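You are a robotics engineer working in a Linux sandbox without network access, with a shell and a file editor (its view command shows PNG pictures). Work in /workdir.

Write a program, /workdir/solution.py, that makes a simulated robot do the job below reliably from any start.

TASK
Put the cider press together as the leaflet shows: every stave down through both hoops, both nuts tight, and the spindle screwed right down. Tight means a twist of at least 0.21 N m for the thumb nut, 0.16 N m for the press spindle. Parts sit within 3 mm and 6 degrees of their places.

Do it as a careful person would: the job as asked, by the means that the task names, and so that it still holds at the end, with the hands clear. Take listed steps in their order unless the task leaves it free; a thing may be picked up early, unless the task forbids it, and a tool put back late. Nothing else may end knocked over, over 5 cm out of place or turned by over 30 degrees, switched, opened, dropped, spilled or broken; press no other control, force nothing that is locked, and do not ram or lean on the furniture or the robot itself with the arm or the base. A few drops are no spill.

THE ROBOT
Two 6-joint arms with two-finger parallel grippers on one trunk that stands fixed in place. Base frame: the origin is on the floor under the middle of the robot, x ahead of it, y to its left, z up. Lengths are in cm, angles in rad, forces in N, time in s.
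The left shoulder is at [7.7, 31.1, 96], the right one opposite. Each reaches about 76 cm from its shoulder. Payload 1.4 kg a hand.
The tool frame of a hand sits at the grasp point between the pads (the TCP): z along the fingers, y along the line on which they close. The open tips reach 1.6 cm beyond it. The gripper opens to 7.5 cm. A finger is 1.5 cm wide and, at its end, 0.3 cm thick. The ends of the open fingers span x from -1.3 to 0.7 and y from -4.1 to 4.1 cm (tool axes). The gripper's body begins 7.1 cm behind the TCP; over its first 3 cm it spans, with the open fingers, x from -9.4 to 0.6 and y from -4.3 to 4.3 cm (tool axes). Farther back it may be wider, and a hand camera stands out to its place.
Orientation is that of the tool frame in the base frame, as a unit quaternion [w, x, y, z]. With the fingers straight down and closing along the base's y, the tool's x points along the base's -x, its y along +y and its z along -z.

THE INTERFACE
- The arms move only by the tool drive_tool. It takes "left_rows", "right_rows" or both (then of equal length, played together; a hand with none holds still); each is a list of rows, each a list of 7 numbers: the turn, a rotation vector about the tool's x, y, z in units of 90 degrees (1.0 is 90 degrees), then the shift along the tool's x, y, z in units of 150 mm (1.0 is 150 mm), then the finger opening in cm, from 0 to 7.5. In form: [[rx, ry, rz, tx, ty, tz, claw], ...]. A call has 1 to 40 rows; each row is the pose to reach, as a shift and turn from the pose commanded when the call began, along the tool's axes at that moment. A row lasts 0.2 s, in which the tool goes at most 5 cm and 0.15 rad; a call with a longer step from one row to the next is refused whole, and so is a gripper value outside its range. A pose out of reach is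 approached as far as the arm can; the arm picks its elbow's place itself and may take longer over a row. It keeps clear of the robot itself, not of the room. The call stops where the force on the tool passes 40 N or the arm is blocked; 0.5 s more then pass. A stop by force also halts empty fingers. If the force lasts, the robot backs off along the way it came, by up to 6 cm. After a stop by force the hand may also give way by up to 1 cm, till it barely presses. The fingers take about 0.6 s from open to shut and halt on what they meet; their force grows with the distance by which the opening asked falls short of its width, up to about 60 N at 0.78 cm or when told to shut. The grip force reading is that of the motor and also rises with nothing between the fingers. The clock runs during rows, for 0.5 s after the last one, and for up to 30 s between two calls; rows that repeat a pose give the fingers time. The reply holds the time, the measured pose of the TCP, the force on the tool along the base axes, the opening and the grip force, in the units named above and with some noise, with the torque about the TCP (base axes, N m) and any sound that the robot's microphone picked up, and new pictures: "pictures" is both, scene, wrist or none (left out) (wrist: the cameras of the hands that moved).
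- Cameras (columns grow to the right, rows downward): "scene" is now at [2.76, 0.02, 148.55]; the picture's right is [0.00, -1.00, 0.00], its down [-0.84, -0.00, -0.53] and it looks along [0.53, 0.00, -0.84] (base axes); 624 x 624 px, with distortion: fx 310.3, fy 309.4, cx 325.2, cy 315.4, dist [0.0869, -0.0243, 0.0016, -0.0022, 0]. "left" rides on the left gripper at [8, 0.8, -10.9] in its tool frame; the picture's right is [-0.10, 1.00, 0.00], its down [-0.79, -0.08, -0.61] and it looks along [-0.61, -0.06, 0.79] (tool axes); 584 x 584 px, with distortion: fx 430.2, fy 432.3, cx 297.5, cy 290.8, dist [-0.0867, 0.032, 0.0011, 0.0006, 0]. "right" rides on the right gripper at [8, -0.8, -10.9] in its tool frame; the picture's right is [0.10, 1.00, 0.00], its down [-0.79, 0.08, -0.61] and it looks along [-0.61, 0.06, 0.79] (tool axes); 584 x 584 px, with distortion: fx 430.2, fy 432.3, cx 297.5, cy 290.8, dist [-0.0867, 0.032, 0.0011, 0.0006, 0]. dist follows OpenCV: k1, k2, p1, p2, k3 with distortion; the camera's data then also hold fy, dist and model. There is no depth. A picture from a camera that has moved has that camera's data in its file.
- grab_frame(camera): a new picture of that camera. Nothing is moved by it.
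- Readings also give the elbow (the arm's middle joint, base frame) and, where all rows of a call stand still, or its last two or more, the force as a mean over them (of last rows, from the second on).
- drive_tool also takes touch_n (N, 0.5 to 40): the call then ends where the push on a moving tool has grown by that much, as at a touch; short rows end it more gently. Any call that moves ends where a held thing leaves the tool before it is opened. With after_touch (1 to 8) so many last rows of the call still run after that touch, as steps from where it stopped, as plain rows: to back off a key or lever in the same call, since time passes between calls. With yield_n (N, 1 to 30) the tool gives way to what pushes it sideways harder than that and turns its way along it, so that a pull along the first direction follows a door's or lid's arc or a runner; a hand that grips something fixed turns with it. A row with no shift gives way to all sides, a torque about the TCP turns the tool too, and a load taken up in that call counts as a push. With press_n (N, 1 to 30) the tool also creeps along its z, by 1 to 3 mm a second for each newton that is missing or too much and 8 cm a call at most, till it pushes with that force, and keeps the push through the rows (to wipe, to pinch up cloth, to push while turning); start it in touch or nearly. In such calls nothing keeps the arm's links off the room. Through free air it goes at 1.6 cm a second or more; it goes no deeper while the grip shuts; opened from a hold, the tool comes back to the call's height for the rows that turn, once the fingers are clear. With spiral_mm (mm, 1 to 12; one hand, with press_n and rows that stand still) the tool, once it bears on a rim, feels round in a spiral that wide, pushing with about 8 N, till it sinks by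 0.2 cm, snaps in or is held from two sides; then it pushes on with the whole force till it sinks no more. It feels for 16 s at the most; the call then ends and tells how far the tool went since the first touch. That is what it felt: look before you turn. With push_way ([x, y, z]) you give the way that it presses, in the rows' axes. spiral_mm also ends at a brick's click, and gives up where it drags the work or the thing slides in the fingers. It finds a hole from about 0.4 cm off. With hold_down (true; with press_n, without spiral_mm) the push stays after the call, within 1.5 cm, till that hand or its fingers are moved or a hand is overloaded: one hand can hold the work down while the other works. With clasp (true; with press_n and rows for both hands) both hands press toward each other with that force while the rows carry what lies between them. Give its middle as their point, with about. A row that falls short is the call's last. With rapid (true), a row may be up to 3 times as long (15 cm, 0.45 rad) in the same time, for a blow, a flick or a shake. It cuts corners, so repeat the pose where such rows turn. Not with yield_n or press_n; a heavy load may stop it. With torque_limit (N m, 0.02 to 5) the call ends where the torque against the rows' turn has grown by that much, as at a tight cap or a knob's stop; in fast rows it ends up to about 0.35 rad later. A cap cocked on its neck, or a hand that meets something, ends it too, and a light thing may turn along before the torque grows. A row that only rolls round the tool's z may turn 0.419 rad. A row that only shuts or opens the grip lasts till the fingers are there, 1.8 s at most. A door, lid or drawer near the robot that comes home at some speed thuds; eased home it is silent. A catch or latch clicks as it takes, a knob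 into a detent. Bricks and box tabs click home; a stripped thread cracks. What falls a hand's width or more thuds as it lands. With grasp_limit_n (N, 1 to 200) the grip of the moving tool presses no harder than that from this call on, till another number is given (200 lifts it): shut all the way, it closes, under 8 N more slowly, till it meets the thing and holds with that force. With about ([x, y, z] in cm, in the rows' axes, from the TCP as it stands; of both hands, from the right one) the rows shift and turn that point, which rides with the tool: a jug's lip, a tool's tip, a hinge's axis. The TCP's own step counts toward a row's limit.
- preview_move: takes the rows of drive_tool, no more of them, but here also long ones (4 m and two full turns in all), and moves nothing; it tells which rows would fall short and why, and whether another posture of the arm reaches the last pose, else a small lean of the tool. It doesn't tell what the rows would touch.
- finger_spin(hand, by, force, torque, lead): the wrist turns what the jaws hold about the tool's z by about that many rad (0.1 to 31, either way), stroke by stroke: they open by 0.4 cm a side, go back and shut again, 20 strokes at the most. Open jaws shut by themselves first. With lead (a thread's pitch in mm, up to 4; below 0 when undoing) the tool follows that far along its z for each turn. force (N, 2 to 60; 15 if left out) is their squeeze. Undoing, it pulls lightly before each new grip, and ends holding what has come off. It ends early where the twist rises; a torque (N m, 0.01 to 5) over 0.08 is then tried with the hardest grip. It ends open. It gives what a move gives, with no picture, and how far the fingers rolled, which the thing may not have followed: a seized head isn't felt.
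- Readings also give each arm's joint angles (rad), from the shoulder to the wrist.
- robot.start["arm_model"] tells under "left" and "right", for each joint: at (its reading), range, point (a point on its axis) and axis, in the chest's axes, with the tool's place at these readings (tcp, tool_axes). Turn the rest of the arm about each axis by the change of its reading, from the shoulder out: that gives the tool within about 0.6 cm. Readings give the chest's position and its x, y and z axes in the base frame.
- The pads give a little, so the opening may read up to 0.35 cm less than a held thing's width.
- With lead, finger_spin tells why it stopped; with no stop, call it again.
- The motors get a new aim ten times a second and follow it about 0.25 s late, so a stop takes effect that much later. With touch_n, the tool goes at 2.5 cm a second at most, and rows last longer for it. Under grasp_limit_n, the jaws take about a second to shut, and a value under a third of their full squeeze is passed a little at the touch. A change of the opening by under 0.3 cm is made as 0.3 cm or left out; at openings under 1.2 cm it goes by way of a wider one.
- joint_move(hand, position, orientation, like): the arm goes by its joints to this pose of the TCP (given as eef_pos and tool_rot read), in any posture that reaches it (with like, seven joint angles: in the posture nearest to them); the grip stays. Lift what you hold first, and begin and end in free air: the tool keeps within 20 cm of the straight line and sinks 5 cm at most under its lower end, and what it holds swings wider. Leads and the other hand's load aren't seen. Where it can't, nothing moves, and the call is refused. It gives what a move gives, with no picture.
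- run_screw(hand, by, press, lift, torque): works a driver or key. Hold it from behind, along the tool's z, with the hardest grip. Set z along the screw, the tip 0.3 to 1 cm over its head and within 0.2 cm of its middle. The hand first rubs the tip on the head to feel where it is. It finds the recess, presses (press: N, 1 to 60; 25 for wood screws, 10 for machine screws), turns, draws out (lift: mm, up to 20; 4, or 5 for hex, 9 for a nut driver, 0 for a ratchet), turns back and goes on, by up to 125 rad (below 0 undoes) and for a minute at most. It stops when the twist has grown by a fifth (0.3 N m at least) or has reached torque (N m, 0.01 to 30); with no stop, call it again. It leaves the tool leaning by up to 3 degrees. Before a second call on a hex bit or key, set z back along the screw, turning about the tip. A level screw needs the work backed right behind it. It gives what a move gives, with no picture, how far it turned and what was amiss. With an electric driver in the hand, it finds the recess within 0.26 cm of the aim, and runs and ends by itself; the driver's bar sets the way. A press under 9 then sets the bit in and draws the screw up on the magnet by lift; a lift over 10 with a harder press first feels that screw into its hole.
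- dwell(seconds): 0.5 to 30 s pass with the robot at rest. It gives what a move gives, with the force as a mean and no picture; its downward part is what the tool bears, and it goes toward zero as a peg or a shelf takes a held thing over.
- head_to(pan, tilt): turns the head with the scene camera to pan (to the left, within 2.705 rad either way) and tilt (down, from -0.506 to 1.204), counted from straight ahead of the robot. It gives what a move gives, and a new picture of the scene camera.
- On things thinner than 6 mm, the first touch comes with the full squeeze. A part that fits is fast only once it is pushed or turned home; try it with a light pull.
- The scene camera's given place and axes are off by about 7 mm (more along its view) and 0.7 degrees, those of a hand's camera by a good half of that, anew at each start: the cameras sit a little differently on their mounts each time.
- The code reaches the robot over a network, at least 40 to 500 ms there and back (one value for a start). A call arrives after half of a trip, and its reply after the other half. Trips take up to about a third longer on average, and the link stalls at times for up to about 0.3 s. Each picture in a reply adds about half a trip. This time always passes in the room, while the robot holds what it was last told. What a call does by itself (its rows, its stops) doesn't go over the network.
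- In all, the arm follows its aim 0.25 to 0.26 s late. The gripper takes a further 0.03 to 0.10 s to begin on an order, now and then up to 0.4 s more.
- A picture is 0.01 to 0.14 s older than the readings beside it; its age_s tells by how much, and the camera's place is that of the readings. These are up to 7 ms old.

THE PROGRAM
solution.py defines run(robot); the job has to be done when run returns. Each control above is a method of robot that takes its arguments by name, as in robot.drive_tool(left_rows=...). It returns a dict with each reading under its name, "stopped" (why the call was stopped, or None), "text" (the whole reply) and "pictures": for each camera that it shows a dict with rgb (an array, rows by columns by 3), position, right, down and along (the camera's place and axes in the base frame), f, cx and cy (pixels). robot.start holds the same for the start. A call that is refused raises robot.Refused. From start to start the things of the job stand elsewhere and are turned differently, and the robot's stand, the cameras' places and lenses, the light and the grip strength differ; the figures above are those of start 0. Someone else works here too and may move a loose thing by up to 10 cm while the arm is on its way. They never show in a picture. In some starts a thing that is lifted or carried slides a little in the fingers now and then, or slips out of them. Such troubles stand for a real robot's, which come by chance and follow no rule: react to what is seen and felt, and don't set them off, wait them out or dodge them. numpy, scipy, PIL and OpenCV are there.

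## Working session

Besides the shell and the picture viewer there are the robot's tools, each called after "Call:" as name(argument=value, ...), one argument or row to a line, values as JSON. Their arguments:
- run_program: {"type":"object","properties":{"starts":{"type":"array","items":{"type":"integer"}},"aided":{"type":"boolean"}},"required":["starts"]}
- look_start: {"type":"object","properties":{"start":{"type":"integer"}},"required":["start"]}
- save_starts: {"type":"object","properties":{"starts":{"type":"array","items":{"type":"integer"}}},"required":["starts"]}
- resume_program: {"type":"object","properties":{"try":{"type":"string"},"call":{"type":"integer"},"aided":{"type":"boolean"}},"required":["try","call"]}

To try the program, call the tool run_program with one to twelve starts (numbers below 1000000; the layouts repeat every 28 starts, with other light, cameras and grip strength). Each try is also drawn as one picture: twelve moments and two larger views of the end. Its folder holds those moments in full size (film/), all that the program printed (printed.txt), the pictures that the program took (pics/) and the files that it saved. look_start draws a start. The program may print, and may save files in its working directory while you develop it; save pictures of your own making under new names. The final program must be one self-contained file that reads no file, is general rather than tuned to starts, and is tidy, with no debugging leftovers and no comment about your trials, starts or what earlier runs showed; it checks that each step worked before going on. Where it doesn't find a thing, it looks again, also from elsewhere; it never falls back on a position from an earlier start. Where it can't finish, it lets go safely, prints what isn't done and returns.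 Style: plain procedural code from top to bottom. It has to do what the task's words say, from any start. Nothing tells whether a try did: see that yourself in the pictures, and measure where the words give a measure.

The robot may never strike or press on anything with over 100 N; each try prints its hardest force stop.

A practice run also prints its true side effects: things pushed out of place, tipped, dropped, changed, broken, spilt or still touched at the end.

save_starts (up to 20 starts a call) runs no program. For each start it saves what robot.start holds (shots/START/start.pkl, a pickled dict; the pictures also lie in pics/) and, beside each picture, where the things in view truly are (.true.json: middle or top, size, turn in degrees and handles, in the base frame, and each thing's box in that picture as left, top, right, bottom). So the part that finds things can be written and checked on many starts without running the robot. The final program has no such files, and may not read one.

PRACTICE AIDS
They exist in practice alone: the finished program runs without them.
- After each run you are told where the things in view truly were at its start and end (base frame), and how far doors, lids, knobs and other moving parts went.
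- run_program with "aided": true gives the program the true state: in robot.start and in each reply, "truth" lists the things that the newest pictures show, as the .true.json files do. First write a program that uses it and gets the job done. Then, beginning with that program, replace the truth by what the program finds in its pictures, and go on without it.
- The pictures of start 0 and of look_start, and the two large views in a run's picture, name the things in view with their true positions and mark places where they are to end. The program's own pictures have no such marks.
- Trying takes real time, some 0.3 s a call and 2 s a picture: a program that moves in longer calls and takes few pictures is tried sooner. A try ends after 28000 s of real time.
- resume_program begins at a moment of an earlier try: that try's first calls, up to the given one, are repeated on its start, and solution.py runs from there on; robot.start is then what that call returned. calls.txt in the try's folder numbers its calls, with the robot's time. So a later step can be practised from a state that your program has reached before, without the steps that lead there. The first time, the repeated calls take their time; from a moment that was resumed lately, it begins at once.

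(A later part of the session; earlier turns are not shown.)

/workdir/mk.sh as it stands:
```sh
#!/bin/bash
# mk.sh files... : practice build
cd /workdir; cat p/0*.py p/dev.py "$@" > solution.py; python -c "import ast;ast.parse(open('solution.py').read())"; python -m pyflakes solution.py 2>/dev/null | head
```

```bash
cd /workdir && export OMP_NUM_THREADS=1 && cat t6.py && cat ed.py ov.py map.py && (timeout 500 python fake.py 1 2 > /tmp/f1.txt 2>&1 & timeout 500 python fake.py 12 0 > /tmp/f2.txt 2>&1; wait; cat /tmp/f1.txt /tmp/f2.txt)
```

```text
from off import *
def make_things():
    for kind in ('leaflet', 'pan', 'rack'): t = new_thing(kind)
    for x, y in zip(*grid(np.arange(-2, 3) * 4.6, [-2.6, 2.6])): new_thing('stave', pose(p=[x, y, .6]), t)
    for kind in ('hoop', 'beam', 'plunger', 'block', 'spindle', 'sleeve', 'sleeve', 'nut', 'nut'): new_thing(kind)
def errors(truth):
    s = ''; pan = of_kind('pan')[0]['T']; Tp = [T for kk, T, _ in truth if kk == 'pan'][0]
    for t in THINGS:
        if t['lost']: s += ' LOST ' + t['kind']; continue
        tr = [T for kk, T, _ in truth if kk == t['kind'] and kk not in ('spindle', 'nut')]
        if tr:
            T = min(tr, key=lambda T: norm(T[:3, 3] - t['T'][:3, 3])); d = twist_to(T, t['T'])
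            yaw = 0 if t['kind'] in ROUND else wrapped(d[5], 2 * np.pi if t['kind'] == 'pan' else np.pi)
            if norm(d[:3]) > 3.5 or abs(yaw) > .1: s += ' BAD %s %s' % (t['kind'], d)
    return s + ' pan%s' % (pan[:3, 3] - Tp[:3, 3])
for k in map(int, sys.argv[1:]):
    L = load(k); make_things(); t0 = time.time(); DEV['out'] = open(f'f/det{k}.txt', 'w')
    for i in (1, 2, 3): map_table(view(L[i]))
    e0 = L[2 if k == 11 else 3]; scene = view(e0); truth = true_things(L)
    review(scene, False); s = 'scene:' + errors(truth)
    for h, order in (('left', (5, 4, 6, 7)), ('right', (9, 8, 10, 11))):
        cams = []
        for i in order:
            cam = view(L[i]); cams.append(cam); fit_mount(cams, MOUNT0[h]); review(cam, False)
    take_readings(e0['reply']); map_table(scene)
    print(k, '%.0fs' % (time.time() - t0), s, '| hands:', errors(truth), 'unchecked', [t['kind'] for t in THINGS if not t['checked'] and t['kind'] != 'stave'], [l.split()[3] for l in open(f'f/det{k}.txt') if 'refuted' in l], 'front %.1f' % (norm(NOW['table'][0][:2, 3] @ NOW['table'][0][:2, :1]) - NOW['table'][1][0]), NOW['table'][1] * 2, flush=True)
    pickle.dump((THINGS, NOW['table'], NOW['walls']), open(f'd/things{k}.pkl', 'wb'))
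    cam = scene; im = cam['rgb'][..., ::-1].astype(np.uint8).copy(); im = cv2.resize(im, None, fx=1.5, fy=1.5); B = bodies_of(others_than([])); e = outline(cam, camera_pose(cam), B, len(B), 2.5)
    for p in (e['uv'] + .5) * 1.5 - .5: im[int(p[1] + .5), int(p[0] + .5)] = 255, 0, 0
    T, half = NOW['table']; cv2.polylines(im, [(to_pixel(cam, flat(camera_pose(cam), carried(T, np.array([[-1, -1, 0], [1, -1, 0], [1, 1, 0], [-1, 1, 0]]) * np.r_[half, 0]))) * 1.5).astype(np.int32)], True, (0, 255, 255))
    cv2.imwrite(f'v/det{k}.png', im[280:640, 120:860])
def sub(path, *pairs):
    s = open('/workdir/p/' + path).read()
    for a, b in zip(pairs[::2], pairs[1::2]):
        assert s.count(a) == 1, (path, s.count(a), a)
        s = s.replace(a, b)
    open('/workdir/p/' + path, 'w').write(s)
# ov.py run scale n... : overlays side by side -> v/a.png
import cv2, numpy as np, sys
ims = []
for n in sys.argv[3:]:
    im = cv2.imread(f'/workdir/runs/{sys.argv[1]}/o/{int(n):03d}.jpg')
    for part in np.split(im, round(im.shape[1] / im.shape[0]), 1):
        s = int(1168 * float(sys.argv[2])); part = cv2.resize(part, (s, s), interpolation=cv2.INTER_AREA); cv2.putText(part, n, (5, 25), 0, .8, (0, 0, 255), 2); ims.append(part)
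c = min(len(ims), max(1, 1700 // s)); ims += [ims[0] * 0] * (-len(ims) % c)
cv2.imwrite('/workdir/v/a.png', np.vstack([np.hstack(ims[i:i + c]) for i in range(0, len(ims), c)]))
def draw_map(things, table, size=(110, 170), extra=()):
    S = 3.; im = np.full((int(size[0] * S), int(size[1] * S), 3), 255, np.uint8)
    def px(P): return np.c_[(size[1] / 2 - P[:, 1]) * S, (size[0] - 5 - P[:, 0]) * S].astype(np.int32)
    T, half = table; cv2.fillConvexPoly(im, px(carried(T, np.array([[-1, -1, 0], [1, -1, 0], [1, 1, 0], [-1, 1, 0]]) * np.r_[half, 0])), (215, 240, 215))
    for h in HANDS:
        for r in (55, 70): cv2.circle(im, tuple(px(SHOULDER[h][None])[0].tolist()), int(r * S), (190, 190, 190), 1)
    col = dict(pan=(60, 60, 230), rack=(40, 80, 130), stave=(120, 200, 255), hoop=(160, 160, 160), beam=(0, 0, 140), plunger=(0, 150, 220), block=(40, 80, 130), spindle=(200, 0, 200), sleeve=(0, 0, 0), nut=(0, 200, 200), leaflet=(240, 200, 150))
    for kind, T in [(t['kind'], t['T']) for t in things if not t['lost'] and not t['hand']]:
        for c, paint in zip(MODEL[kind]['corners'], MODEL[kind]['paint']):
            cv2.fillConvexPoly(im, cv2.convexHull(px(carried(T, c))), (255, 255, 255) if kind == 'pan' and paint == STEEL else col[kind])
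    for kind, T in extra: cv2.polylines(im, [cv2.convexHull(px(carried(T, MODEL[kind]['points'])))], True, col[kind])
    return im
1 The press is put together.
   t=1024 calls=375 pics=200 cpu=34 awk 7.2 drags 1 fetch 0 relays ['beam'] minworth 0.26 drops ['1.2'] strokes ['180', '60', '200', '120'] reach 0
2 The press is put together.
   t=1058 calls=374 pics=201 cpu=55 awk 4.3 drags 4 fetch 0 relays ['beam'] minworth 0.59 drops ['1.2'] strokes ['140', '160', '140', '130'] reach 0
12 The press is put together.
   t=929 calls=331 pics=191 cpu=33 awk 4.9 drags 0 fetch 0 relays ['spindle'] minworth 0.60 drops ['1.8'] strokes ['140', '200', '140', '160'] reach 0
0 Stopped: I cannot reach to put in the beam
Not done: beam not in place, spindle not in place, nut not in place, nut not in place, spindle not tight, nut not tight, nut not tight
   t=601 calls=221 pics=140 cpu=82 awk 6.3 drags 3 fetch 1 relays ['plunger', 'spindle'] minworth 0.56 drops ['1.8', '1.8', '1.8', '1.2'] strokes [] reach 0
```

```bash
cd /workdir && export OMP_NUM_THREADS=1 && cp -r d d_bak && (timeout 500 python t6.py 1 2 > /tmp/f1.txt 2>&1 & timeout 500 python t6.py 12 5 > /tmp/f2.txt 2>&1; wait; cat /tmp/f1.txt /tmp/f2.txt); ./mk.sh; grep -v see f/fake0.txt | tail -30
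```

```text
1 17s scene: pan[-0.81 -0.10 -0.05] | hands:  pan[-0.78 -0.23 -0.05] unchecked ['leaflet', 'beam', 'plunger', 'block', 'spindle', 'sleeve'] [] front 40.3 [77.17 126.15]
2 16s scene: pan[-2.32 0.52 -0.02] | hands:  pan[-1.82 0.29 -0.02] unchecked ['leaflet', 'pan', 'rack', 'plunger', 'block', 'spindle', 'nut'] [] front 39.5 [77.33 126.40]
12 16s scene: pan[-0.08 0.24 -0.02] | hands:  pan[-0.22 0.29 -0.02] unchecked ['leaflet', 'pan', 'rack', 'sleeve'] [] front 35.6 [77.25 126.13]
5 17s scene: pan[-1.80 0.46 -0.02] | hands:  pan[-1.75 0.60 -0.02] unchecked ['leaflet', 'rack', 'sleeve', 'nut', 'nut'] [] front 29.0 [78.00 125.00]
[209 566] near sleeve (0.04 9.15 0.00)
[210 569] felt sleeve (0.04 7.80 0.00) (0.30 -0.70 -0.10)
[210 569] in sleeve (0.04 7.80 0.00) True
[211 573] down sleeve (0.00 0.10 0.00) (0.30 -0.70 -0.10)
[213 577] SEATED sleeve True (0.00 -0.00 0.00)
[213 577] STAGE sleeve cpu 68
[213 577] FETCH beam left 0.59 [-4.22 2.68 -0.00]
[219 591] TROUBLE Traceback (most recent call last):
  File "<string>", line 2118, in run
  File "<string>", line 2094, in assemble
  File "<string>", line 1807, in fill
  File "<string>", line 1782, in bring_nearer
RuntimeError: I cannot reach to put in the beam

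[221 601] STAGE end cpu 82
[221 601] final stave (0.00 0.00 0.00)
[221 601] final stave (0.00 0.00 0.00)
[221 601] final stave (0.00 0.00 0.00)
[221 601] final stave (0.00 0.00 0.00)
[221 601] final stave (0.00 0.00 0.00)
[221 601] final stave (0.00 0.00 0.00)
[221 601] final stave (0.00 0.00 0.00)
[221 601] final stave (0.00 0.00 0.00)
[221 601] final stave (0.00 0.00 0.00)
[221 601] final stave (0.00 0.00 0.00)
[221 601] final hoop (0.00 -0.00 0.00)
[221 601] final plunger (0.00 -0.00 0.00)
[221 601] final sleeve (0.00 -0.00 0.00)
[221 601] final sleeve (0.00 0.00 0.00)
[221 601] undone (beam not in place spindle not in place nut not in place nut not in place spindle not tight nut not tight nut not tight)
```

Call:
run_program(
  starts=[1,2,12,5],
  aided=true,
)

```text
start 1: the program ran to its end; ended at 820 s after 411 calls; force stops 0; side effects: none; picture: runs/023_start1/film.png
truly, at the start (base frame, cm): press pan middle [54.4, 4.3, 83.0], turned 176.0 degrees; hoop frame middle [69.4, -21.5, 77.1], turned -83.0 degrees; stave middle [49.2, 44.0, 79.1], turned -92.0 degrees; stave middle [49.0, 39.4, 79.1], turned -92.0 degrees; stave middle [48.9, 34.8, 79.1], turned -92.0 degrees; stave middle [48.8, 30.2, 79.1], turned -92.0 degrees; stave middle [48.6, 25.6, 79.1], turned -92.0 degrees; stave middle [54.4, 43.9, 79.1], turned -92.0 degrees; stave middle [54.2, 39.3, 79.1], turned -92.0 degrees; stave middle [54.1, 34.7, 79.1], turned -92.0 degrees; stave middle [54.0, 30.1, 79.1], turned -92.0 degrees; stave middle [53.8, 25.5, 79.1], turned -92.0 degrees; wooden plunger middle [44.9, -36.3, 79.2], turned 137.0 degrees; crossbeam middle [72.2, 43.3, 75.1], turned 80.0 degrees; spacer sleeve middle [72.1, -1.1, 76.8], turned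 12.0 degrees; spacer sleeve middle [58.4, -15.6, 76.8], turned 165.0 degrees
truly, at the end (base frame, cm): press pan middle [54.4, 4.3, 83.0], turned 176.0 degrees; hoop frame middle [54.4, 2.9, 80.1], turned -4.0 degrees; stave middle [49.4, 3.3, 81.5], turned 86.0 degrees; stave middle [58.6, 5.5, 81.5], turned 122.0 degrees; stave middle [50.6, 6.1, 81.5], turned -130.0 degrees; stave middle [55.6, -1.9, 81.5], turned -166.0 degrees; stave middle [58.2, -0.4, 81.5], turned -130.0 degrees; stave middle [52.5, -1.7, 81.5], turned 158.0 degrees; stave middle [50.1, 0.3, 81.5], turned 122.0 degrees; stave middle [56.2, 7.5, 81.5], turned 158.0 degrees; stave middle [59.3, 2.6, 81.5], turned -95.0 degrees; stave middle [53.1, 7.8, 81.5], turned 14.0 degrees; wooden plunger middle [54.3, 2.9, 82.2], turned 147.0 degrees; crossbeam middle [62.6, 41.3, 76.9], turned 150.0 degrees; spacer sleeve middle [45.9, 3.5, 86.0], turned -24.0 degrees; spacer sleeve middle [62.8, 2.3, 86.0], turned 164.0 degrees
Stopped: I cannot reach to put in the beam
Not done: beam not in place, spindle not in place, nut not in place, nut not in place, spindle not tight, nut not tight, nut not tight

start 2: the program ran to its end; ended at 1105 s after 517 calls; force stops 0; side effects: none; picture: runs/023_start2/film.png
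truly, at the start (base frame, cm): press pan middle [63.2, -1.1, 83.0], turned -100.0 degrees; hoop frame middle [70.1, -30.7, 77.1], turned 134.0 degrees; stave middle [43.4, 39.4, 79.1], turned -89.0 degrees; stave middle [43.5, 34.8, 79.1], turned -89.0 degrees; stave middle [43.6, 30.2, 79.1], turned -89.0 degrees; stave middle [43.7, 25.6, 79.1], turned -89.0 degrees; stave middle [43.9, 21.0, 79.1], turned -89.0 degrees; stave middle [48.6, 39.6, 79.1], turned -89.0 degrees; stave middle [48.7, 35.0, 79.1], turned -89.0 degrees; stave middle [48.8, 30.4, 79.1], turned -89.0 degrees; stave middle [48.9, 25.8, 79.1], turned -89.0 degrees; stave middle [49.0, 21.2, 79.1], turned -89.0 degrees; wooden plunger middle [44.6, -44.7, 79.2], turned 18.0 degrees; crossbeam middle [62.6, 26.2, 75.1], turned -78.0 degrees; spacer sleeve middle [54.6, -17.6, 76.8], turned -55.0 degrees; spacer sleeve middle [49.2, -13.7, 76.8], turned -81.0 degrees
truly, at the end (base frame, cm): press pan middle [51.2, 3.4, 83.0], turned -88.0 degrees; hoop frame middle [52.6, 3.4, 80.1], turned 92.0 degrees; stave middle [47.9, 4.8, 81.5], turned -106.0 degrees; stave middle [57.3, 5.1, 81.5], turned -70.0 degrees; stave middle [55.6, -0.5, 81.5], turned -142.0 degrees; stave middle [52.8, -1.6, 81.5], turned -178.0 degrees; stave middle [57.4, 2.1, 81.5], turned -106.0 degrees; stave middle [49.8, -0.7, 81.5], turned 147.0 degrees; stave middle [55.5, 7.6, 81.5], turned 146.0 degrees; stave middle [52.4, 8.4, 81.5], turned -179.0 degrees; stave middle [49.5, 7.3, 81.5], turned 38.0 degrees; stave middle [47.9, 1.7, 81.5], turned -70.0 degrees; wooden plunger middle [52.6, 3.4, 82.2], turned 79.0 degrees; crossbeam middle [52.6, 3.4, 91.0], turned -88.0 degrees; spacer sleeve middle [52.3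, 12.0, 86.0], turned -69.0 degrees; spacer sleeve middle [52.9, -5.0, 86.0], turned 45.0 degrees
Stopped: the beam does not go in
Not done: beam not in place, spindle not in place, nut not in place, nut not in place, spindle not tight, nut not tight, nut not tight

start 12: the program ran to its end; ended at 1407 s after 725 calls; force stops 0; side effects: none; picture: runs/023_start12/film.png
truly, at the start (base frame, cm): press pan middle [47.6, 22.0, 83.0], turned -179.0 degrees; hoop frame middle [65.5, -11.2, 77.1], turned 100.0 degrees; stave middle [39.9, 55.6, 79.1], turned -90.0 degrees; stave middle [39.8, 51.0, 79.1], turned -90.0 degrees; stave middle [39.8, 46.4, 79.1], turned -90.0 degrees; stave middle [39.8, 41.8, 79.1], turned -90.0 degrees; stave middle [39.7, 37.2, 79.1], turned -90.0 degrees; stave middle [45.1, 55.6, 79.1], turned -90.0 degrees; stave middle [45.0, 51.0, 79.1], turned -90.0 degrees; stave middle [45.0, 46.4, 79.1], turned -90.0 degrees; stave middle [45.0, 41.8, 79.1], turned -90.0 degrees; stave middle [44.9, 37.2, 79.1], turned -90.0 degrees; wooden plunger middle [49.8, 5.5, 79.2], turned 16.0 degrees; crossbeam middle [65.6, 52.0, 75.1], turned -152.0 degrees; spacer sleeve middle [38.3, -24.7, 76.8], turned -22.0 degrees; spacer sleeve middle [52.5, -6.5, 76.8], turned -39.0 degrees
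truly, at the end (base frame, cm): press pan middle [47.6, 22.0, 83.0], turned -179.0 degrees; hoop frame middle [47.7, 20.6, 80.1], turned -179.0 degrees; stave middle [49.1, 25.4, 81.5], turned 163.0 degrees; stave middle [43.7, 17.6, 81.5], turned 127.0 degrees; stave middle [51.7, 17.8, 81.5], turned -125.0 degrees; stave middle [42.6, 20.5, 81.5], turned -89.0 degrees; stave middle [52.6, 20.8, 81.5], turned -89.0 degrees; stave middle [51.6, 23.6, 81.5], turned 127.0 degrees; stave middle [49.3, 15.9, 81.5], turned -161.0 degrees; stave middle [43.6, 23.5, 81.5], turned -125.0 degrees; stave middle [46.0, 25.3, 81.5], turned -161.0 degrees; stave middle [46.2, 15.9, 81.5], turned 163.0 degrees; wooden plunger middle [47.5, 20.6, 82.2], turned -28.0 degrees; crossbeam middle [47.6, 20.6, 89.9], turned -179.0 degrees; spacer sleeve middle [39.1, 20.4, 86.0], turned 69.0 degrees; spacer sleeve middle [56.1, 20.8, 86.0], turned -40.0 degrees
The press is put together.

start 5: the program ran to its end; ended at 684 s after 313 calls; force stops 0; side effects: none; picture: runs/023_start5/film.png
truly, at the start (base frame, cm): press pan middle [56.4, -4.0, 83.0], turned -94.0 degrees; hoop frame middle [58.0, -34.1, 77.1], turned -82.0 degrees; stave middle [46.5, 38.1, 79.1], turned -101.0 degrees; stave middle [45.7, 33.6, 79.1], turned -101.0 degrees; stave middle [44.8, 29.1, 79.1], turned -101.0 degrees; stave middle [44.0, 24.5, 79.1], turned -101.0 degrees; stave middle [43.1, 20.0, 79.1], turned -101.0 degrees; stave middle [51.6, 37.2, 79.1], turned -101.0 degrees; stave middle [50.8, 32.6, 79.1], turned -101.0 degrees; stave middle [49.9, 28.1, 79.1], turned -101.0 degrees; stave middle [49.1, 23.6, 79.1], turned -101.0 degrees; stave middle [48.2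, 19.1, 79.1], turned -101.0 degrees; wooden plunger middle [37.8, -10.8, 79.2], turned -138.0 degrees; crossbeam middle [68.3, 30.0, 75.1], turned -44.0 degrees; spacer sleeve middle [40.3, -21.6, 76.8], turned 114.0 degrees; spacer sleeve middle [46.7, -26.3, 76.8], turned 145.0 degrees
truly, at the end (base frame, cm): press pan middle [43.7, 1.3, 83.0], turned -89.0 degrees; hoop frame middle [45.1, 1.3, 80.1], turned -89.0 degrees; stave middle [46.5, 38.1, 79.1], turned -100.0 degrees; stave middle [45.7, 33.6, 79.1], turned -100.0 degrees; stave middle [45.2, -3.7, 81.5], turned -179.0 degrees; stave middle [48.2, -2.7, 81.5], turned -143.0 degrees; stave middle [50.0, -0.1, 81.5], turned -107.0 degrees; stave middle [40.4, -0.4, 81.5], turned 109.0 degrees; stave middle [40.3, 2.7, 81.5], turned 73.0 degrees; stave middle [49.9, 3.0, 81.5], turned 109.0 degrees; stave middle [45.1, 6.3, 81.5], turned -179.0 degrees; stave middle [42.1, 5.3, 81.5], turned 37.0 degrees; wooden plunger middle [46.7, -52.1, 79.2], turned -86.0 degrees; crossbeam middle [68.3, 30.0, 75.1], turned -44.0 degrees; spacer sleeve middle [40.3, -21.6, 76.8], turned 114.0 degrees; spacer sleeve middle [46.7, -26.3, 76.8], turned 145.0 degrees
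Stopped: I cannot reach to put in the stave
Not done: stave not in place, stave not in place, beam not in place, plunger not in place, spindle not in place, sleeve not in place, sleeve not in place, nut not in place, nut not in place, spindle not tight, nut not tight, nut not tight
```

```bash
cd /workdir && ls runs | tail -5 && grep -v -e '  see' -e truth-belief -e '  spot' runs/023_start1/out.txt | tail -40
```

```text
022_start3
023_start1
023_start12
023_start2
023_start5
[376 726] FETCH beam left 0.59 [-5.00 0.08 -0.00]
[384 749] RELAY beam left 0.51 [71.23 42.81 74.00] [61.47 51.87 74.00]
[387 760] at grip beam [0.12 0.16 0.19 0.00 -0.01 -0.00] (-5.00 -1.00 1.70)
[388 761] width 2.23 2.40 52.20
[395 773] PLAN beam left 0.84 3.20 0.00 45.34
[398 782] at grip beam [0.06 -0.03 0.12 0.00 -0.01 -0.00] (-5.40 -3.30 0.40)
[399 783] width 3.19 3.20 51.60
[402 790] newkey stopped in row 8 (left hand) the held thing left the tool; the commanded pose is now the measured one
[402 792] STOP (left) stopped in row 8 (left hand): the held thing left the tool; the commanded pose is now the measured one ((2.30 0.60 -0.20))
[405 798] PLAN beam left 0.86 3.20 0.00 37.84
[409 807] TROUBLE Traceback (most recent call last):
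  File "solution.py", line 2118, in run
    assemble()
    ~~~~~~~~^^
  File "solution.py", line 2094, in assemble
    fill(kind, hardest_first(seats[kind]) if kind == 'stave' else seats[kind])
    ~~~~^^^^^^^^^^^^^^^^^^^^^^^^^^^^^^^^^^^^^^^^^^^^^^^^^^^^^^^^^^^^^^^^^^^^^^
  File "solution.py", line 1807, in fill
    bring_nearer(loose, free)
    ~~~~~~~~~~~~^^^^^^^^^^^^^
  File "solution.py", line 1782, in bring_nearer
    raise RuntimeError('I cannot reach to put in the ' + loose[0]['kind'])
RuntimeError: I cannot reach to put in the beam

[411 820] SNAPSHOT end call 411 real 1183 cpu 116
[411 820] final stave (0.04 0.02 0.00)
[411 820] final stave (0.06 0.01 0.00)
[411 820] final stave (0.05 0.01 0.01)
[411 820] final stave (0.01 0.01 0.00)
[411 820] final stave (0.03 0.02 0.00)
[411 820] final stave (0.03 0.02 0.00)
[411 820] final stave (0.04 0.01 0.00)
[411 820] final stave (0.03 0.02 0.00)
[411 820] final stave (0.04 0.01 0.00)
[411 820] final stave (0.03 0.02 0.00)
[411 820] final hoop (0.08 0.04 0.00)
[411 820] final plunger (0.05 0.06 0.01)
[411 820] final sleeve (0.04 0.03 0.00)
[411 820] final sleeve (0.06 -0.00 0.00)
[411 820] undone (beam not in place spindle not in place nut not in place nut not in place spindle not tight nut not tight nut not tight)
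```

```bash
cd /workdir && grep -n "PLAN beam" runs/023_start2/out.txt | head; awk '/PLAN beam/{f=1} f' runs/023_start2/out.txt | cut -c1-220 | head -90
```

```text
503:[425 867] PLAN beam left 0.84 3.20 0.00 45.05
559:[458 936] PLAN beam right 0.84 3.20 0.00 52.46
591:[462 947] PLAN beam right 0.84 3.20 0.00 52.45
610:[466 958] PLAN beam left 0.86 3.20 0.00 50.05
629:[470 968] PLAN beam left 0.84 3.20 0.00 52.56
645:[474 975] PLAN beam left 0.84 3.20 0.00 52.72
675:[485 1012] PLAN beam left 0.86 3.20 0.00 50.21
695:[494 1034] PLAN beam left 0.86 3.20 0.00 50.20
715:[503 1055] PLAN beam left 0.86 3.20 0.00 50.16
769:[513 1089] PLAN beam left 0.86 3.20 0.00 50.13
[425 867] PLAN beam left 0.84 3.20 0.00 45.05
[427 872]   see115 l bea:263/0.70 |u|=1.7
[427 872]     truth-belief beam [0.56 0.38 -0.05] tilt 0 pan [0.64 0.35 0.14]
[428 875] at grip beam [0.15 -0.02 0.13 0.01 -0.00 -0.01] (-2.10 -1.50 1.40)
[429 876] width 3.18 3.20 56.00
[435 892]   see116 l+r bea:567/0.54 pan:84/0.37 hoo:218/0.42 sta:33/0.48 sta:117/0.50 sta:48/0.48 sta:38/0.44 sta:43/0.50 sta:63/0.49 sta:44/0.54 sta:43/0.44 sta:44/0.56 sta:41/0.55 plu:39/0.52 sle:42/0.63 sle:61/0.69 |u
[435 892]     truth-belief beam [0.54 0.26 0.08] tilt 1 pan [0.60 0.36 0.14]
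[438 894]   see117 l+r bea:564/0.56 pan:66/0.43 hoo:233/0.45 sta:33/0.49 sta:118/0.49 sta:47/0.47 sta:38/0.46 sta:43/0.50 sta:70/0.50 sta:44/0.52 sta:67/0.48 sta:44/0.56 sta:41/0.55 plu:39/0.52 sle:42/0.60 sle:61/0.68 |u
[438 894]     truth-belief beam [0.54 0.21 0.01] tilt 1 pan [0.59 0.32 0.14]
[438 894] over beam (0.31 3.63 0.02)
[439 897] near beam (0.23 3.54 0.02)
[441 900] near beam (0.14 3.40 0.01)
[443 903] near beam (0.12 3.41 0.01)
[444 906] felt beam (0.11 2.05 0.01) (-1.20 0.70 -3.90)
[446 906]   see118 l+r bea:560/0.56 pan:51/0.41 hoo:251/0.47 sta:30/0.49 sta:117/0.50 sta:47/0.46 sta:38/0.45 sta:43/0.48 sta:77/0.50 sta:44/0.54 sta:108/0.52 sta:44/0.56 sta:41/0.54 plu:39/0.51 sle:42/0.59 sle:61/0.64 |
[446 906]     truth-belief beam [0.54 0.27 0.01] tilt 0 pan [0.59 0.31 0.14]
[446 906] in beam (0.09 2.01 0.01) True
[447 910] down beam (0.29 1.14 0.02) (0.90 2.10 9.30)
[451 914]   see119 l+r bea:517/0.18 pan:127/0.23 hoo:299/0.49 sta:80/0.22 sta:76/0.49 sta:70/0.46 sta:38/0.45 sta:43/0.49 sta:83/0.48 sta:58/0.59 sta:76/0.44 sta:53/0.47 sta:107/0.37 plu:34/0.45 sle:23/0.78 sle:33/0.85 |
[451 914]   see120 l+r bea:521/0.15 pan:125/0.23 hoo:304/0.49 sta:75/0.23 sta:76/0.49 sta:62/0.48 sta:38/0.45 sta:43/0.50 sta:85/0.46 sta:59/0.60 sta:75/0.44 sta:50/0.49 sta:104/0.38 plu:34/0.45 sle:21/0.83 sle:33/0.85 |
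[451 914] SEATED beam False (0.02 0.00 0.00)
[453 917]   see121 r lea:120/0.54 pan:195/0.41 rac:71/0.75 sta:53/0.55 sta:55/0.15 sta:46/0.37 sta:48/0.35 sta:48/0.44 sta:50/0.16 sta:55/0.30 sta:32/0.04 sta:61/0.54 sta:63/0.48 hoo:355/0.54 plu:57/0.43 blo:43/0.13 spi:
[453 917] refuted block 0.13 43
[453 917]     spot beam [69.72 2.30 75.65] 85 0.34 0.25
[453 917]     spot beam [69.10 1.34 73.98] 87 0.10 0.18
[453 917]     spot beam [70.15 2.99 76.60] 85 0.33 0.29
[453 917]     spot beam [68.26 9.85 75.61] 99 0.25 0.12
[453 917]     spot beam [71.69 1.34 74.01] -95 0.44 0.20
[453 917]     spot beam [69.94 2.32 76.57] -93 0.08 0.12
[453 917]     spot beam [70.02 4.90 75.60] 85 0.48 0.27
[453 917]     spot beam [71.50 2.20 75.63] -95 0.34 0.19
[453 917]     spot beam [69.65 5.70 73.99] -77 0.30 0.06
[453 917]     spot beam [72.01 4.85 74.00] 85 0.44 0.18
[453 917]     spot beam [68.88 5.73 76.57] -81 0.22 0.09
[453 917]     spot beam [70.51 5.73 75.60] -84 0.30 0.08
[453 917]     spot beam [53.20 3.04 88.78] -94 0.58 0.46
[453 917]   see122 r bea:240/0.50 lea:120/0.55 pan:186/0.44 rac:72/0.75 sta:53/0.55 sta:18/0.33 sta:46/0.39 sta:48/0.35 sta:48/0.45 sta:19/0.40 sta:41/0.40 sta:1/0.71 sta:61/0.54 sta:63/0.49 hoo:349/0.55 plu:51/0.47 sle:
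[453 917]     truth-belief beam [-0.59 0.35 1.05] tilt 5 pan [0.62 0.28 0.14]
[453 917]     spot block [69.71 26.78 74.01] -49 -0.00 0.10
[453 917]     spot block [70.48 25.99 74.00] -1 0.05 0.22
[453 917]     spot block [72.85 17.29 73.99] 91 0.01 0.14
[455 925]   see123 l lea:113/0.53 pan:81/0.67 hoo:18/0.57 bea:57/0.00 |u|=1.5
[455 925]     spot block [73.07 17.60 73.96] 90 0.00 0.48
[458 936]   see124 s lea:131/0.52 pan:151/0.46 rac:100/0.70 sta:23/0.40 sta:3/0.02 sta:18/0.43 sta:15/0.32 sta:15/0.39 sta:3/0.12 sta:6/0.09 sta:4/0.01 sta:18/0.44 sta:24/0.44 hoo:332/0.32 bea:108/0.54 plu:24/0.33 sle:19
[458 936]     spot block [72.77 17.08 74.00] 0 0.84 0.44
[458 936]     spot block [72.83 17.15 74.00] 91 0.83 0.45
[458 936]     spot block [73.22 17.37 73.99] -71 0.77 0.28
[458 936]     spot block [72.86 17.24 74.00] -151 0.75 0.32
[458 936]     spot block [72.97 17.36 73.98] 173 0.82 0.40
[458 936]     spot block [72.51 17.18 74.01] -108 0.78 0.34
[458 936]     spot block [72.86 17.36 74.00] 50 0.73 0.27
[458 936]     spot block [72.84 17.26 74.00] 130 0.75 0.28
[458 936]     spot block [75.44 18.34 73.99] 12 0.33 0.12
[458 936]     spot block [74.80 18.19 73.99] -110 0.40 0.10
[458 936]     spot block [72.88 17.20 73.99] 91 0.83 0.45
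[458 936]   see125 s blo:29/0.47 spi:29/0.77 lea:131/0.52 pan:151/0.46 rac:100/0.71 sta:23/0.40 sta:3/0.02 sta:18/0.43 sta:15/0.32 sta:15/0.39 sta:3/0.12 sta:6/0.09 sta:4/0.01 sta:18/0.44 sta:24/0.44 hoo:332/0.32 bea:108
[458 936] PLAN beam right 0.84 3.20 0.00 52.46
[460 942]   see126 r bea:239/0.18 pan:58/0.27 hoo:64/0.57 sta:60/0.47 sta:57/0.54 sta:8/0.21 sta:50/0.54 sta:6/0.52 sta:39/0.50 sta:63/0.55 sta:38/0.48 sle:1/0.00 sle:14/0.34 |u|=2.0
[460 942]   see127 r bea:239/0.18 pan:58/0.28 hoo:64/0.56 sta:60/0.47 sta:57/0.54 sta:8/0.21 sta:50/0.54 sta:6/0.52 sta:39/0.50 sta:63/0.55 sta:38/0.48 sle:1/0.00 sle:14/0.33 |u|=1.5
[462 947]   see128 r lea:169/0.45 pan:193/0.43 rac:66/0.75 sta:48/0.56 sta:63/0.12 sta:48/0.41 sta:51/0.34 sta:51/0.43 sta:52/0.12 sta:57/0.25 sta:33/0.11 sta:55/0.53 sta:61/0.52 hoo:327/0.54 plu:58/0.45 blo:66/0.20 spi:
[462 947] refuted block 0.20 66
[462 947]     spot beam [69.87 10.68 76.60] 86 0.29 0.24
[462 947]     spot beam [70.34 11.22 74.01] -82 0.16 0.10
[462 947]     spot beam [69.51 5.80 76.59] 85 0.34 0.26
[462 947]     spot beam [69.43 9.33 75.62] 86 0.32 0.24
[462 947]     spot beam [71.15 9.25 75.63] -94 0.31 0.17
[462 947]     spot beam [70.71 9.10 74.00] 90 0.25 0.14
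[462 947]     spot beam [69.67 19.82 76.59] 80 0.31 0.15
[462 947]     spot beam [67.88 15.48 76.56] 102 0.18 0.08
[462 947]     spot beam [69.05 12.23 74.00] 102 0.26 0.07
[462 947]     spot beam [69.52 5.85 74.01] 95 0.19 0.06
[462 947]     spot beam [69.10 19.05 75.58] -85 0.26 0.10
[462 947]     spot beam [70.78 21.90 74.00] 75 0.29 0.05
[462 947]     spot beam [53.04 3.39 88.91] -93 0.61 0.53
[462 947]   see129 r bea:275/0.54 lea:177/0.44 pan:183/0.46 rac:66/0.75 sta:49/0.57 sta:17/0.27 sta:48/0.41 sta:51/0.35 sta:51/0.44 sta:16/0.38 sta:40/0.35 sta:55/0.53 sta:61/0.52 hoo:314/0.56 plu:51/0.51 sle:39/0.61 sle
[462 947]     truth-belief beam [-0.44 0.02 0.93] tilt 5 pan [0.63 0.27 0.16]
[462 947]     spot block [72.61 17.08 73.99] -60 0.33 0.30
[462 947]     spot block [72.85 17.14 73.97] 6 0.41 0.41
[462 947]     spot block [73.21 17.32 73.97] 60 0.37 0.29
[462 947]     spot block [73.26 17.51 73.96] -138 0.36 0.26
[462 947]     spot block [73.05 17.49 73.95] -96 0.41 0.38
[462 947]     spot block [72.85 17.22 73.97] 94 0.40 0.43
[462 947]     spot block [73.19 17.51 73.98] 139 0.37 0.29
[462 947]     spot block [76.77 18.03 74.01] 23 0.19 0.11
[462 947]     spot block [72.91 17.38 73.95] 179 0.41 0.46
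[462 947]     spot block [76.64 19.16 74.01] 111 0.15 0.06
[462 947]     spot block [72.80 17.26 73.99] 91 0.40 0.46
[462 947]   see130 r blo:28/0.48 spi:39/0.80 lea:168/0.47 pan:183/0.46 rac:66/0.75 sta:49/0.57 sta:17/0.27 sta:48/0.40 sta:51/0.35 sta:51/0.44 sta:16/0.38 sta:40/0.35 sta:55/0.53 sta:61/0.52 hoo:314/0.56 bea:275/0.54 plu
[462 947] PLAN beam right 0.84 3.20 0.00 52.45
[464 954]   see131 r bea:243/0.16 pan:58/0.28 hoo:56/0.53 sta:58/0.54 sta:54/0.54 sta:14/0.35 sta:36/0.48 sta:6/0.51 sta:40/0.52 sta:53/0.53 sta:52/0.50 sle:5/0.20 |u|=2.0
```

```bash
cd /workdir && grep -v -e '  see' -e truth-belief -e '  spot' runs/023_start5/out.txt | cut -c1-200 | grep -v -e ' near ' -e ' felt ' -e ' in stave' -e ' down ' -e ' over ' -e 'at grip' -e width | tail -60
```

```text
[44 130] pulled (7.10 16.60 5.00) [2.00 3.36 -0.01 0.03 -0.01 0.19]
[49 137] pan at [53.02 -4.57 73.76] [0.52 0.14 -0.21 0.00 0.00 0.06] 11.88
[49 137] DRAG 8.50 [-12.00 0.00 0.00] (left 0.02)
[54 156] pulled (6.80 -4.90 -0.70) [0.76 0.04 0.21 -0.01 -0.02 0.03]
[58 160] newkey stops so far 1
[60 165] pan at [46.35 -4.57 73.62] [0.86 -0.18 -0.15 0.00 0.00 -0.05] 7.26
[60 165] DRAG -8.50 [-4.50 7.79 0.00] (left 0.02)
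[65 182] pulled (3.30 -11.40 -1.50) [-0.69 -1.29 -0.13 -0.02 0.01 -0.07]
[72 194] pan at [43.91 1.45 73.81] [0.81 -0.52 0.11 -0.01 0.01 -3.09] 0.46
[72 194] SNAPSHOT pan call 72 real 291 cpu 74
[72 194] PLAN hoop right 0.92 1.98 0.00 22.42
[94 241] in hoop (0.14 8.52 0.00) True
[99 250] SEATED hoop True (0.04 0.10 0.00)
[99 250] SNAPSHOT hoop call 99 real 358 cpu 77
[99 250] slots (0.74 0.60 0.60 0.87 0.89 0.76 0.87 0.89 0.89 0.89)
[99 250] PLAN stave left 0.90 2.30 0.00 29.82
[123 293] SEATED stave True (0.04 0.00 0.00)
[123 293] PLAN stave right 0.71 1.20 0.00 37.55
[145 335] SEATED stave True (0.06 0.02 0.00)
[145 335] PLAN stave left 0.81 1.20 0.00 52.41
[151 355] PLAN stave left 0.81 1.20 0.00 52.40
[157 369] PLAN stave left 0.81 1.20 0.00 52.41
[167 395] PLAN stave left 0.80 1.20 0.00 49.90
[173 410] PLAN stave left 0.75 1.20 0.00 29.90
[196 448] SEATED stave True (0.01 0.02 0.01)
[196 448] PLAN stave left 0.87 2.30 0.00 14.94
[227 496] SEATED stave True (0.01 0.02 0.00)
[227 496] PLAN stave left 0.90 1.20 0.00 29.98
[249 538] SEATED stave True (0.03 0.02 0.00)
[249 538] PLAN stave left 0.90 1.20 0.00 29.93
[269 569] SEATED stave True (0.02 0.02 0.00)
[269 569] PLAN stave left 0.90 1.20 0.00 14.98
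[291 608] SEATED stave True (0.07 0.03 0.00)
[291 608] PLAN stave left 0.90 1.20 0.00 22.43
[311 645] SEATED stave True (0.02 0.02 0.00)
[311 645] TROUBLE Traceback (most recent call last):
  File "solution.py", line 2118, in run
    assemble()
    ~~~~~~~~^^
  File "solution.py", line 2094, in assemble
    fill(kind, hardest_first(seats[kind]) if kind == 'stave' else seats[kind])
    ~~~~^^^^^^^^^^^^^^^^^^^^^^^^^^^^^^^^^^^^^^^^^^^^^^^^^^^^^^^^^^^^^^^^^^^^^^
  File "solution.py", line 1807, in fill
    bring_nearer(loose, free)
    ~~~~~~~~~~~~^^^^^^^^^^^^^
  File "solution.py", line 1782, in bring_nearer
    raise RuntimeError('I cannot reach to put in the ' + loose[0]['kind'])
RuntimeError: I cannot reach to put in the stave

[313 684] SNAPSHOT end call 313 real 979 cpu 144
[313 684] final stave (0.04 0.03 0.00)
[313 684] final stave (0.06 0.01 0.00)
[313 684] final stave (0.06 0.01 0.00)
[313 684] final stave (0.02 0.01 0.00)
[313 684] final stave (0.03 0.03 0.00)
[313 684] final stave (0.02 0.02 0.01)
[313 684] final stave (0.09 0.02 0.00)
[313 684] final stave (0.02 0.02 0.00)
[313 684] final hoop (0.06 0.07 0.00)
[313 684] undone (stave not in place stave not in place beam not in place plunger not in place spindle not in place sleeve not in place sleeve not in place nut not in place nut not in place spindle no
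```

View /workdir/runs/023_start1/film.png

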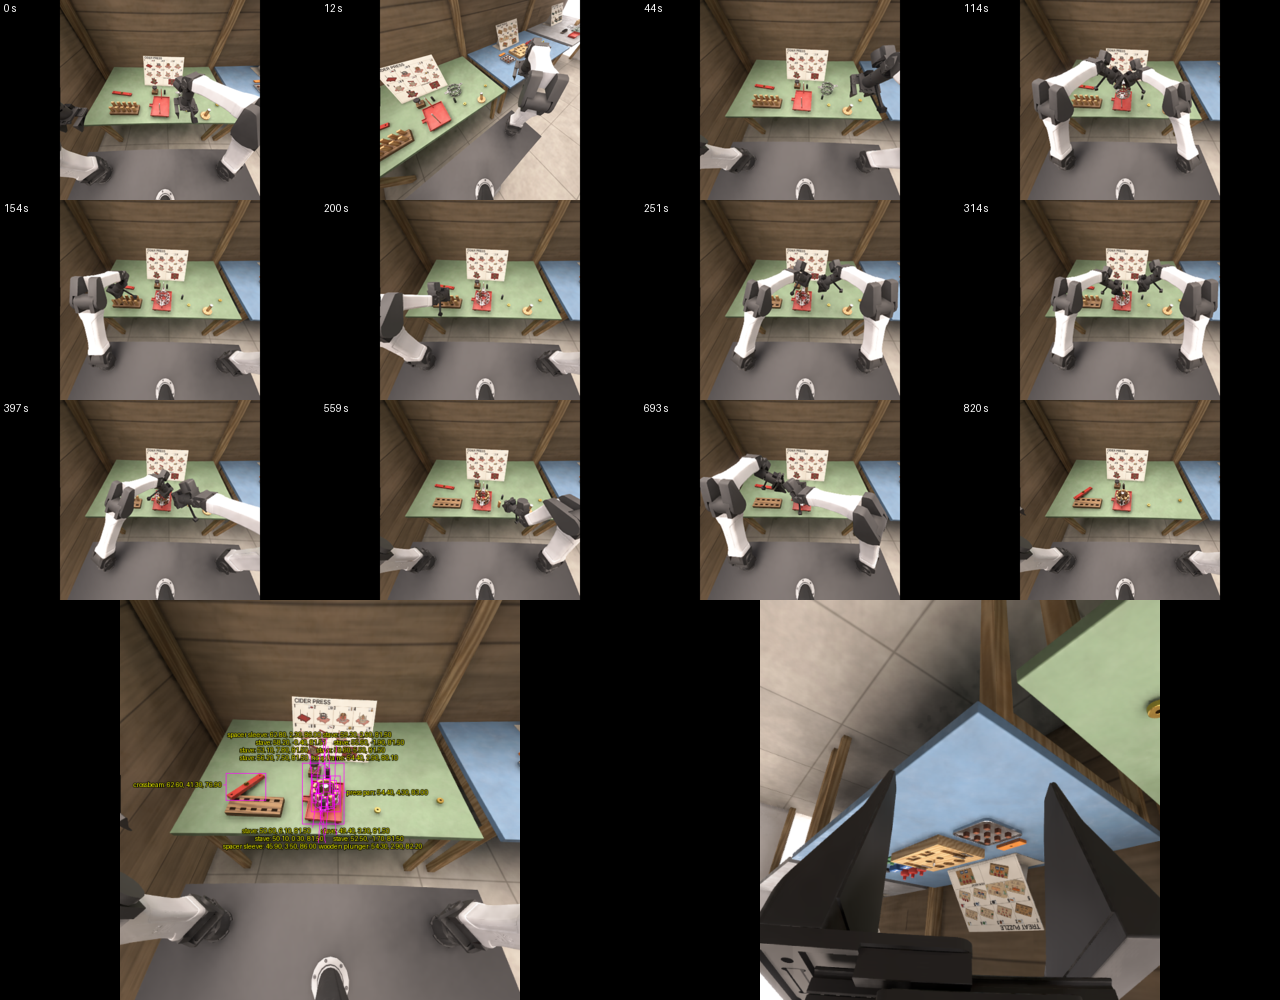

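```bash
cd /workdir && awk '/FETCH beam/{f=1} f' runs/023_start1/out.txt | cut -c1-200 | grep -v final | head -70; awk '/SNAPSHOT survey/{f=1} f' runs/023_start1/out.txt | head -12 | cut -c1-200; tail -22 runs/023_start1/calls.txt | cut -c1-200
```

```text
[376 726] FETCH beam left 0.59 [-5.00 0.08 -0.00]
[378 738]   see100 l bea:448/0.71 |u|=2.4
[378 738]     truth-belief beam [-1.14 0.67 -0.05] tilt 0 pan [-0.80 0.53 -0.03]
[384 749]   see101 l bea:387/0.74 |u|=3.2
[384 749]     truth-belief beam [-0.73 0.59 -0.05] tilt 0 pan [-0.62 0.50 -0.03]
[384 749] RELAY beam left 0.51 [71.23 42.81 74.00] [61.47 51.87 74.00]
[386 756]   see102 l bea:417/0.77 |u|=1.0
[386 756]     truth-belief beam [-0.71 0.55 -0.05] tilt 0 pan [-0.62 0.50 -0.03]
[387 760] at grip beam [0.12 0.16 0.19 0.00 -0.01 -0.00] (-5.00 -1.00 1.70)
[388 761] width 2.23 2.40 52.20
[391 766]   see103 l bea:502/0.67 rac:60/0.75 |u|=1.8
[391 766]     truth-belief beam [-0.66 0.45 -0.02] tilt 1 pan [-0.62 0.49 -0.03]
[395 773]   see104 l bea:469/0.73 |u|=1.8
[395 773]     truth-belief beam [-0.76 0.48 -0.05] tilt 0 pan [-0.61 0.33 -0.03]
[395 773] PLAN beam left 0.84 3.20 0.00 45.34
[397 778]   see105 l bea:263/0.70 |u|=2.3
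[397 778]     truth-belief beam [-0.71 0.45 -0.05] tilt 0 pan [-0.62 0.34 -0.03]
[398 782] at grip beam [0.06 -0.03 0.12 0.00 -0.01 -0.00] (-5.40 -3.30 0.40)
[399 783] width 3.19 3.20 51.60
[402 790] newkey stopped in row 8 (left hand) the held thing left the tool; the commanded pose is now the measured one
[402 792] STOP (left) stopped in row 8 (left hand): the held thing left the tool; the commanded pose is now the measured one ((2.30 0.60 -0.20))
[405 798]   see106 l lea:23/0.00 rac:85/0.49 |u|=1.6
[405 798]     spot beam [64.76 40.59 74.04] 146 0.72 0.47
[405 798]     spot beam [63.00 41.76 76.60] -34 0.65 0.35
[405 798]     spot beam [63.98 41.12 74.02] -34 0.74 0.41
[405 798]     spot beam [62.79 41.62 76.55] 147 0.45 0.34
[405 798]     spot beam [61.54 40.25 75.59] 146 0.26 0.28
[405 798]     spot beam [63.55 41.19 75.59] -32 0.33 0.22
[405 798]     spot beam [60.56 42.06 74.00] 154 0.11 0.09
[405 798]     spot beam [60.19 43.31 76.56] 147 0.07 0.31
[405 798]     spot beam [65.40 39.92 76.55] 147 0.43 0.33
[405 798]     spot beam [59.12 41.85 75.60] 146 -0.01 0.23
[405 798]     spot beam [65.57 39.99 76.59] -34 0.57 0.31
[405 798]     spot beam [64.27 38.68 75.58] 148 0.27 0.19
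[405 798]     spot beam [60.73 51.14 76.33] -40 -1.00 0.00
[405 798]   see107 l bea:187/0.49 lea:22/0.00 rac:84/0.50 |u|=1.0
[405 798]     truth-belief beam [-2.12 0.67 1.68] tilt 10 pan [-0.63 0.34 -0.03]
[405 798] PLAN beam left 0.86 3.20 0.00 37.84
[407 803]   see108 l bea:218/0.04 |u|=0.0
[407 803]   see109 l bea:188/0.25 |u|=0.0
[409 807]   see110 l lea:107/0.46 rac:120/0.49 |u|=0.5
[409 807]     spot beam [64.86 42.24 74.00] -41 0.68 0.40
[409 807]     spot beam [64.38 42.35 75.58] -42 0.77 0.28
[409 807]     spot beam [64.88 42.23 74.00] 139 0.67 0.42
[409 807]     spot beam [63.61 41.54 76.55] 140 0.74 0.35
[409 807]     spot beam [63.64 41.66 76.53] -39 0.45 0.25
[409 807]     spot beam [63.23 41.07 75.57] 138 0.77 0.37
[409 807]     spot beam [67.20 40.20 73.98] -41 0.52 0.26
[409 807]     spot beam [62.21 44.48 74.07] 138 0.27 0.26
[409 807]     spot beam [60.98 43.71 76.56] 140 0.27 0.28
[409 807]     spot beam [67.08 40.23 75.59] -40 0.52 0.20
[409 807]     spot beam [61.98 42.95 76.57] -39 0.17 0.23
[409 807]     spot beam [65.16 39.53 75.61] 140 0.59 0.28
[409 807]     spot beam [65.28 41.66 74.12] 140 0.64 0.39
[409 807]   see111 l bea:207/0.37 lea:107/0.46 rac:120/0.50 |u|=0.4
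[409 807]     truth-belief beam [-1.40 -0.62 1.33] tilt 10 pan [-0.62 0.34 -0.03]
[409 807] TROUBLE Traceback (most recent call last):
  File "solution.py", line 2118, in run
    assemble()
    ~~~~~~~~^^
  File "solution.py", line 2094, in assemble
    fill(kind, hardest_first(seats[kind]) if kind == 'stave' else seats[kind])
    ~~~~^^^^^^^^^^^^^^^^^^^^^^^^^^^^^^^^^^^^^^^^^^^^^^^^^^^^^^^^^^^^^^^^^^^^^^
  File "solution.py", line 1807, in fill
    bring_nearer(loose, free)
    ~~~~~~~~~~~~^^^^^^^^^^^^^
  File "solution.py", line 1782, in bring_nearer
    raise RuntimeError('I cannot reach to put in the ' + loose[0]['kind'])
RuntimeError: I cannot reach to put in the beam

[26 62] SNAPSHOT survey call 26 real 95 cpu 19
[26 62] DRAGS 12.04 () () ()
[26 62] clear hoop False 0 0
[26 62] clear beam True 33 0
[26 62] clear plunger False 0 0
[26 62] clear spindle False 0 0
[26 62] clear sleeve False 0 0
[26 62] clear sleeve False 0 0
[26 62] clear nut False 0 0
[26 62] clear nut False 0 0
[26 62] DRAGS 12.04 () () ()
[26 62] clear hoop False 0 0
390 765.9 s drive_tool
391 766.1 s grab_frame
392 768.8 s drive_tool
393 770.9 s drive_tool
394 773.2 s drive_tool
395 773.4 s grab_frame
396 778.4 s drive_tool
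397 778.6 s grab_frame
398 781.7 s drive_tool
399 783.0 s drive_tool
400 784.3 s drive_tool
401 790.1 s drive_tool
402 792.5 s drive_tool
403 795.1 s drive_tool
404 798.5 s drive_tool
405 798.7 s grab_frame
406 803.3 s drive_tool
407 803.5 s grab_frame
408 807.0 s drive_tool
409 807.2 s grab_frame
410 818.6 s drive_tool
411 819.8 s drive_tool
```

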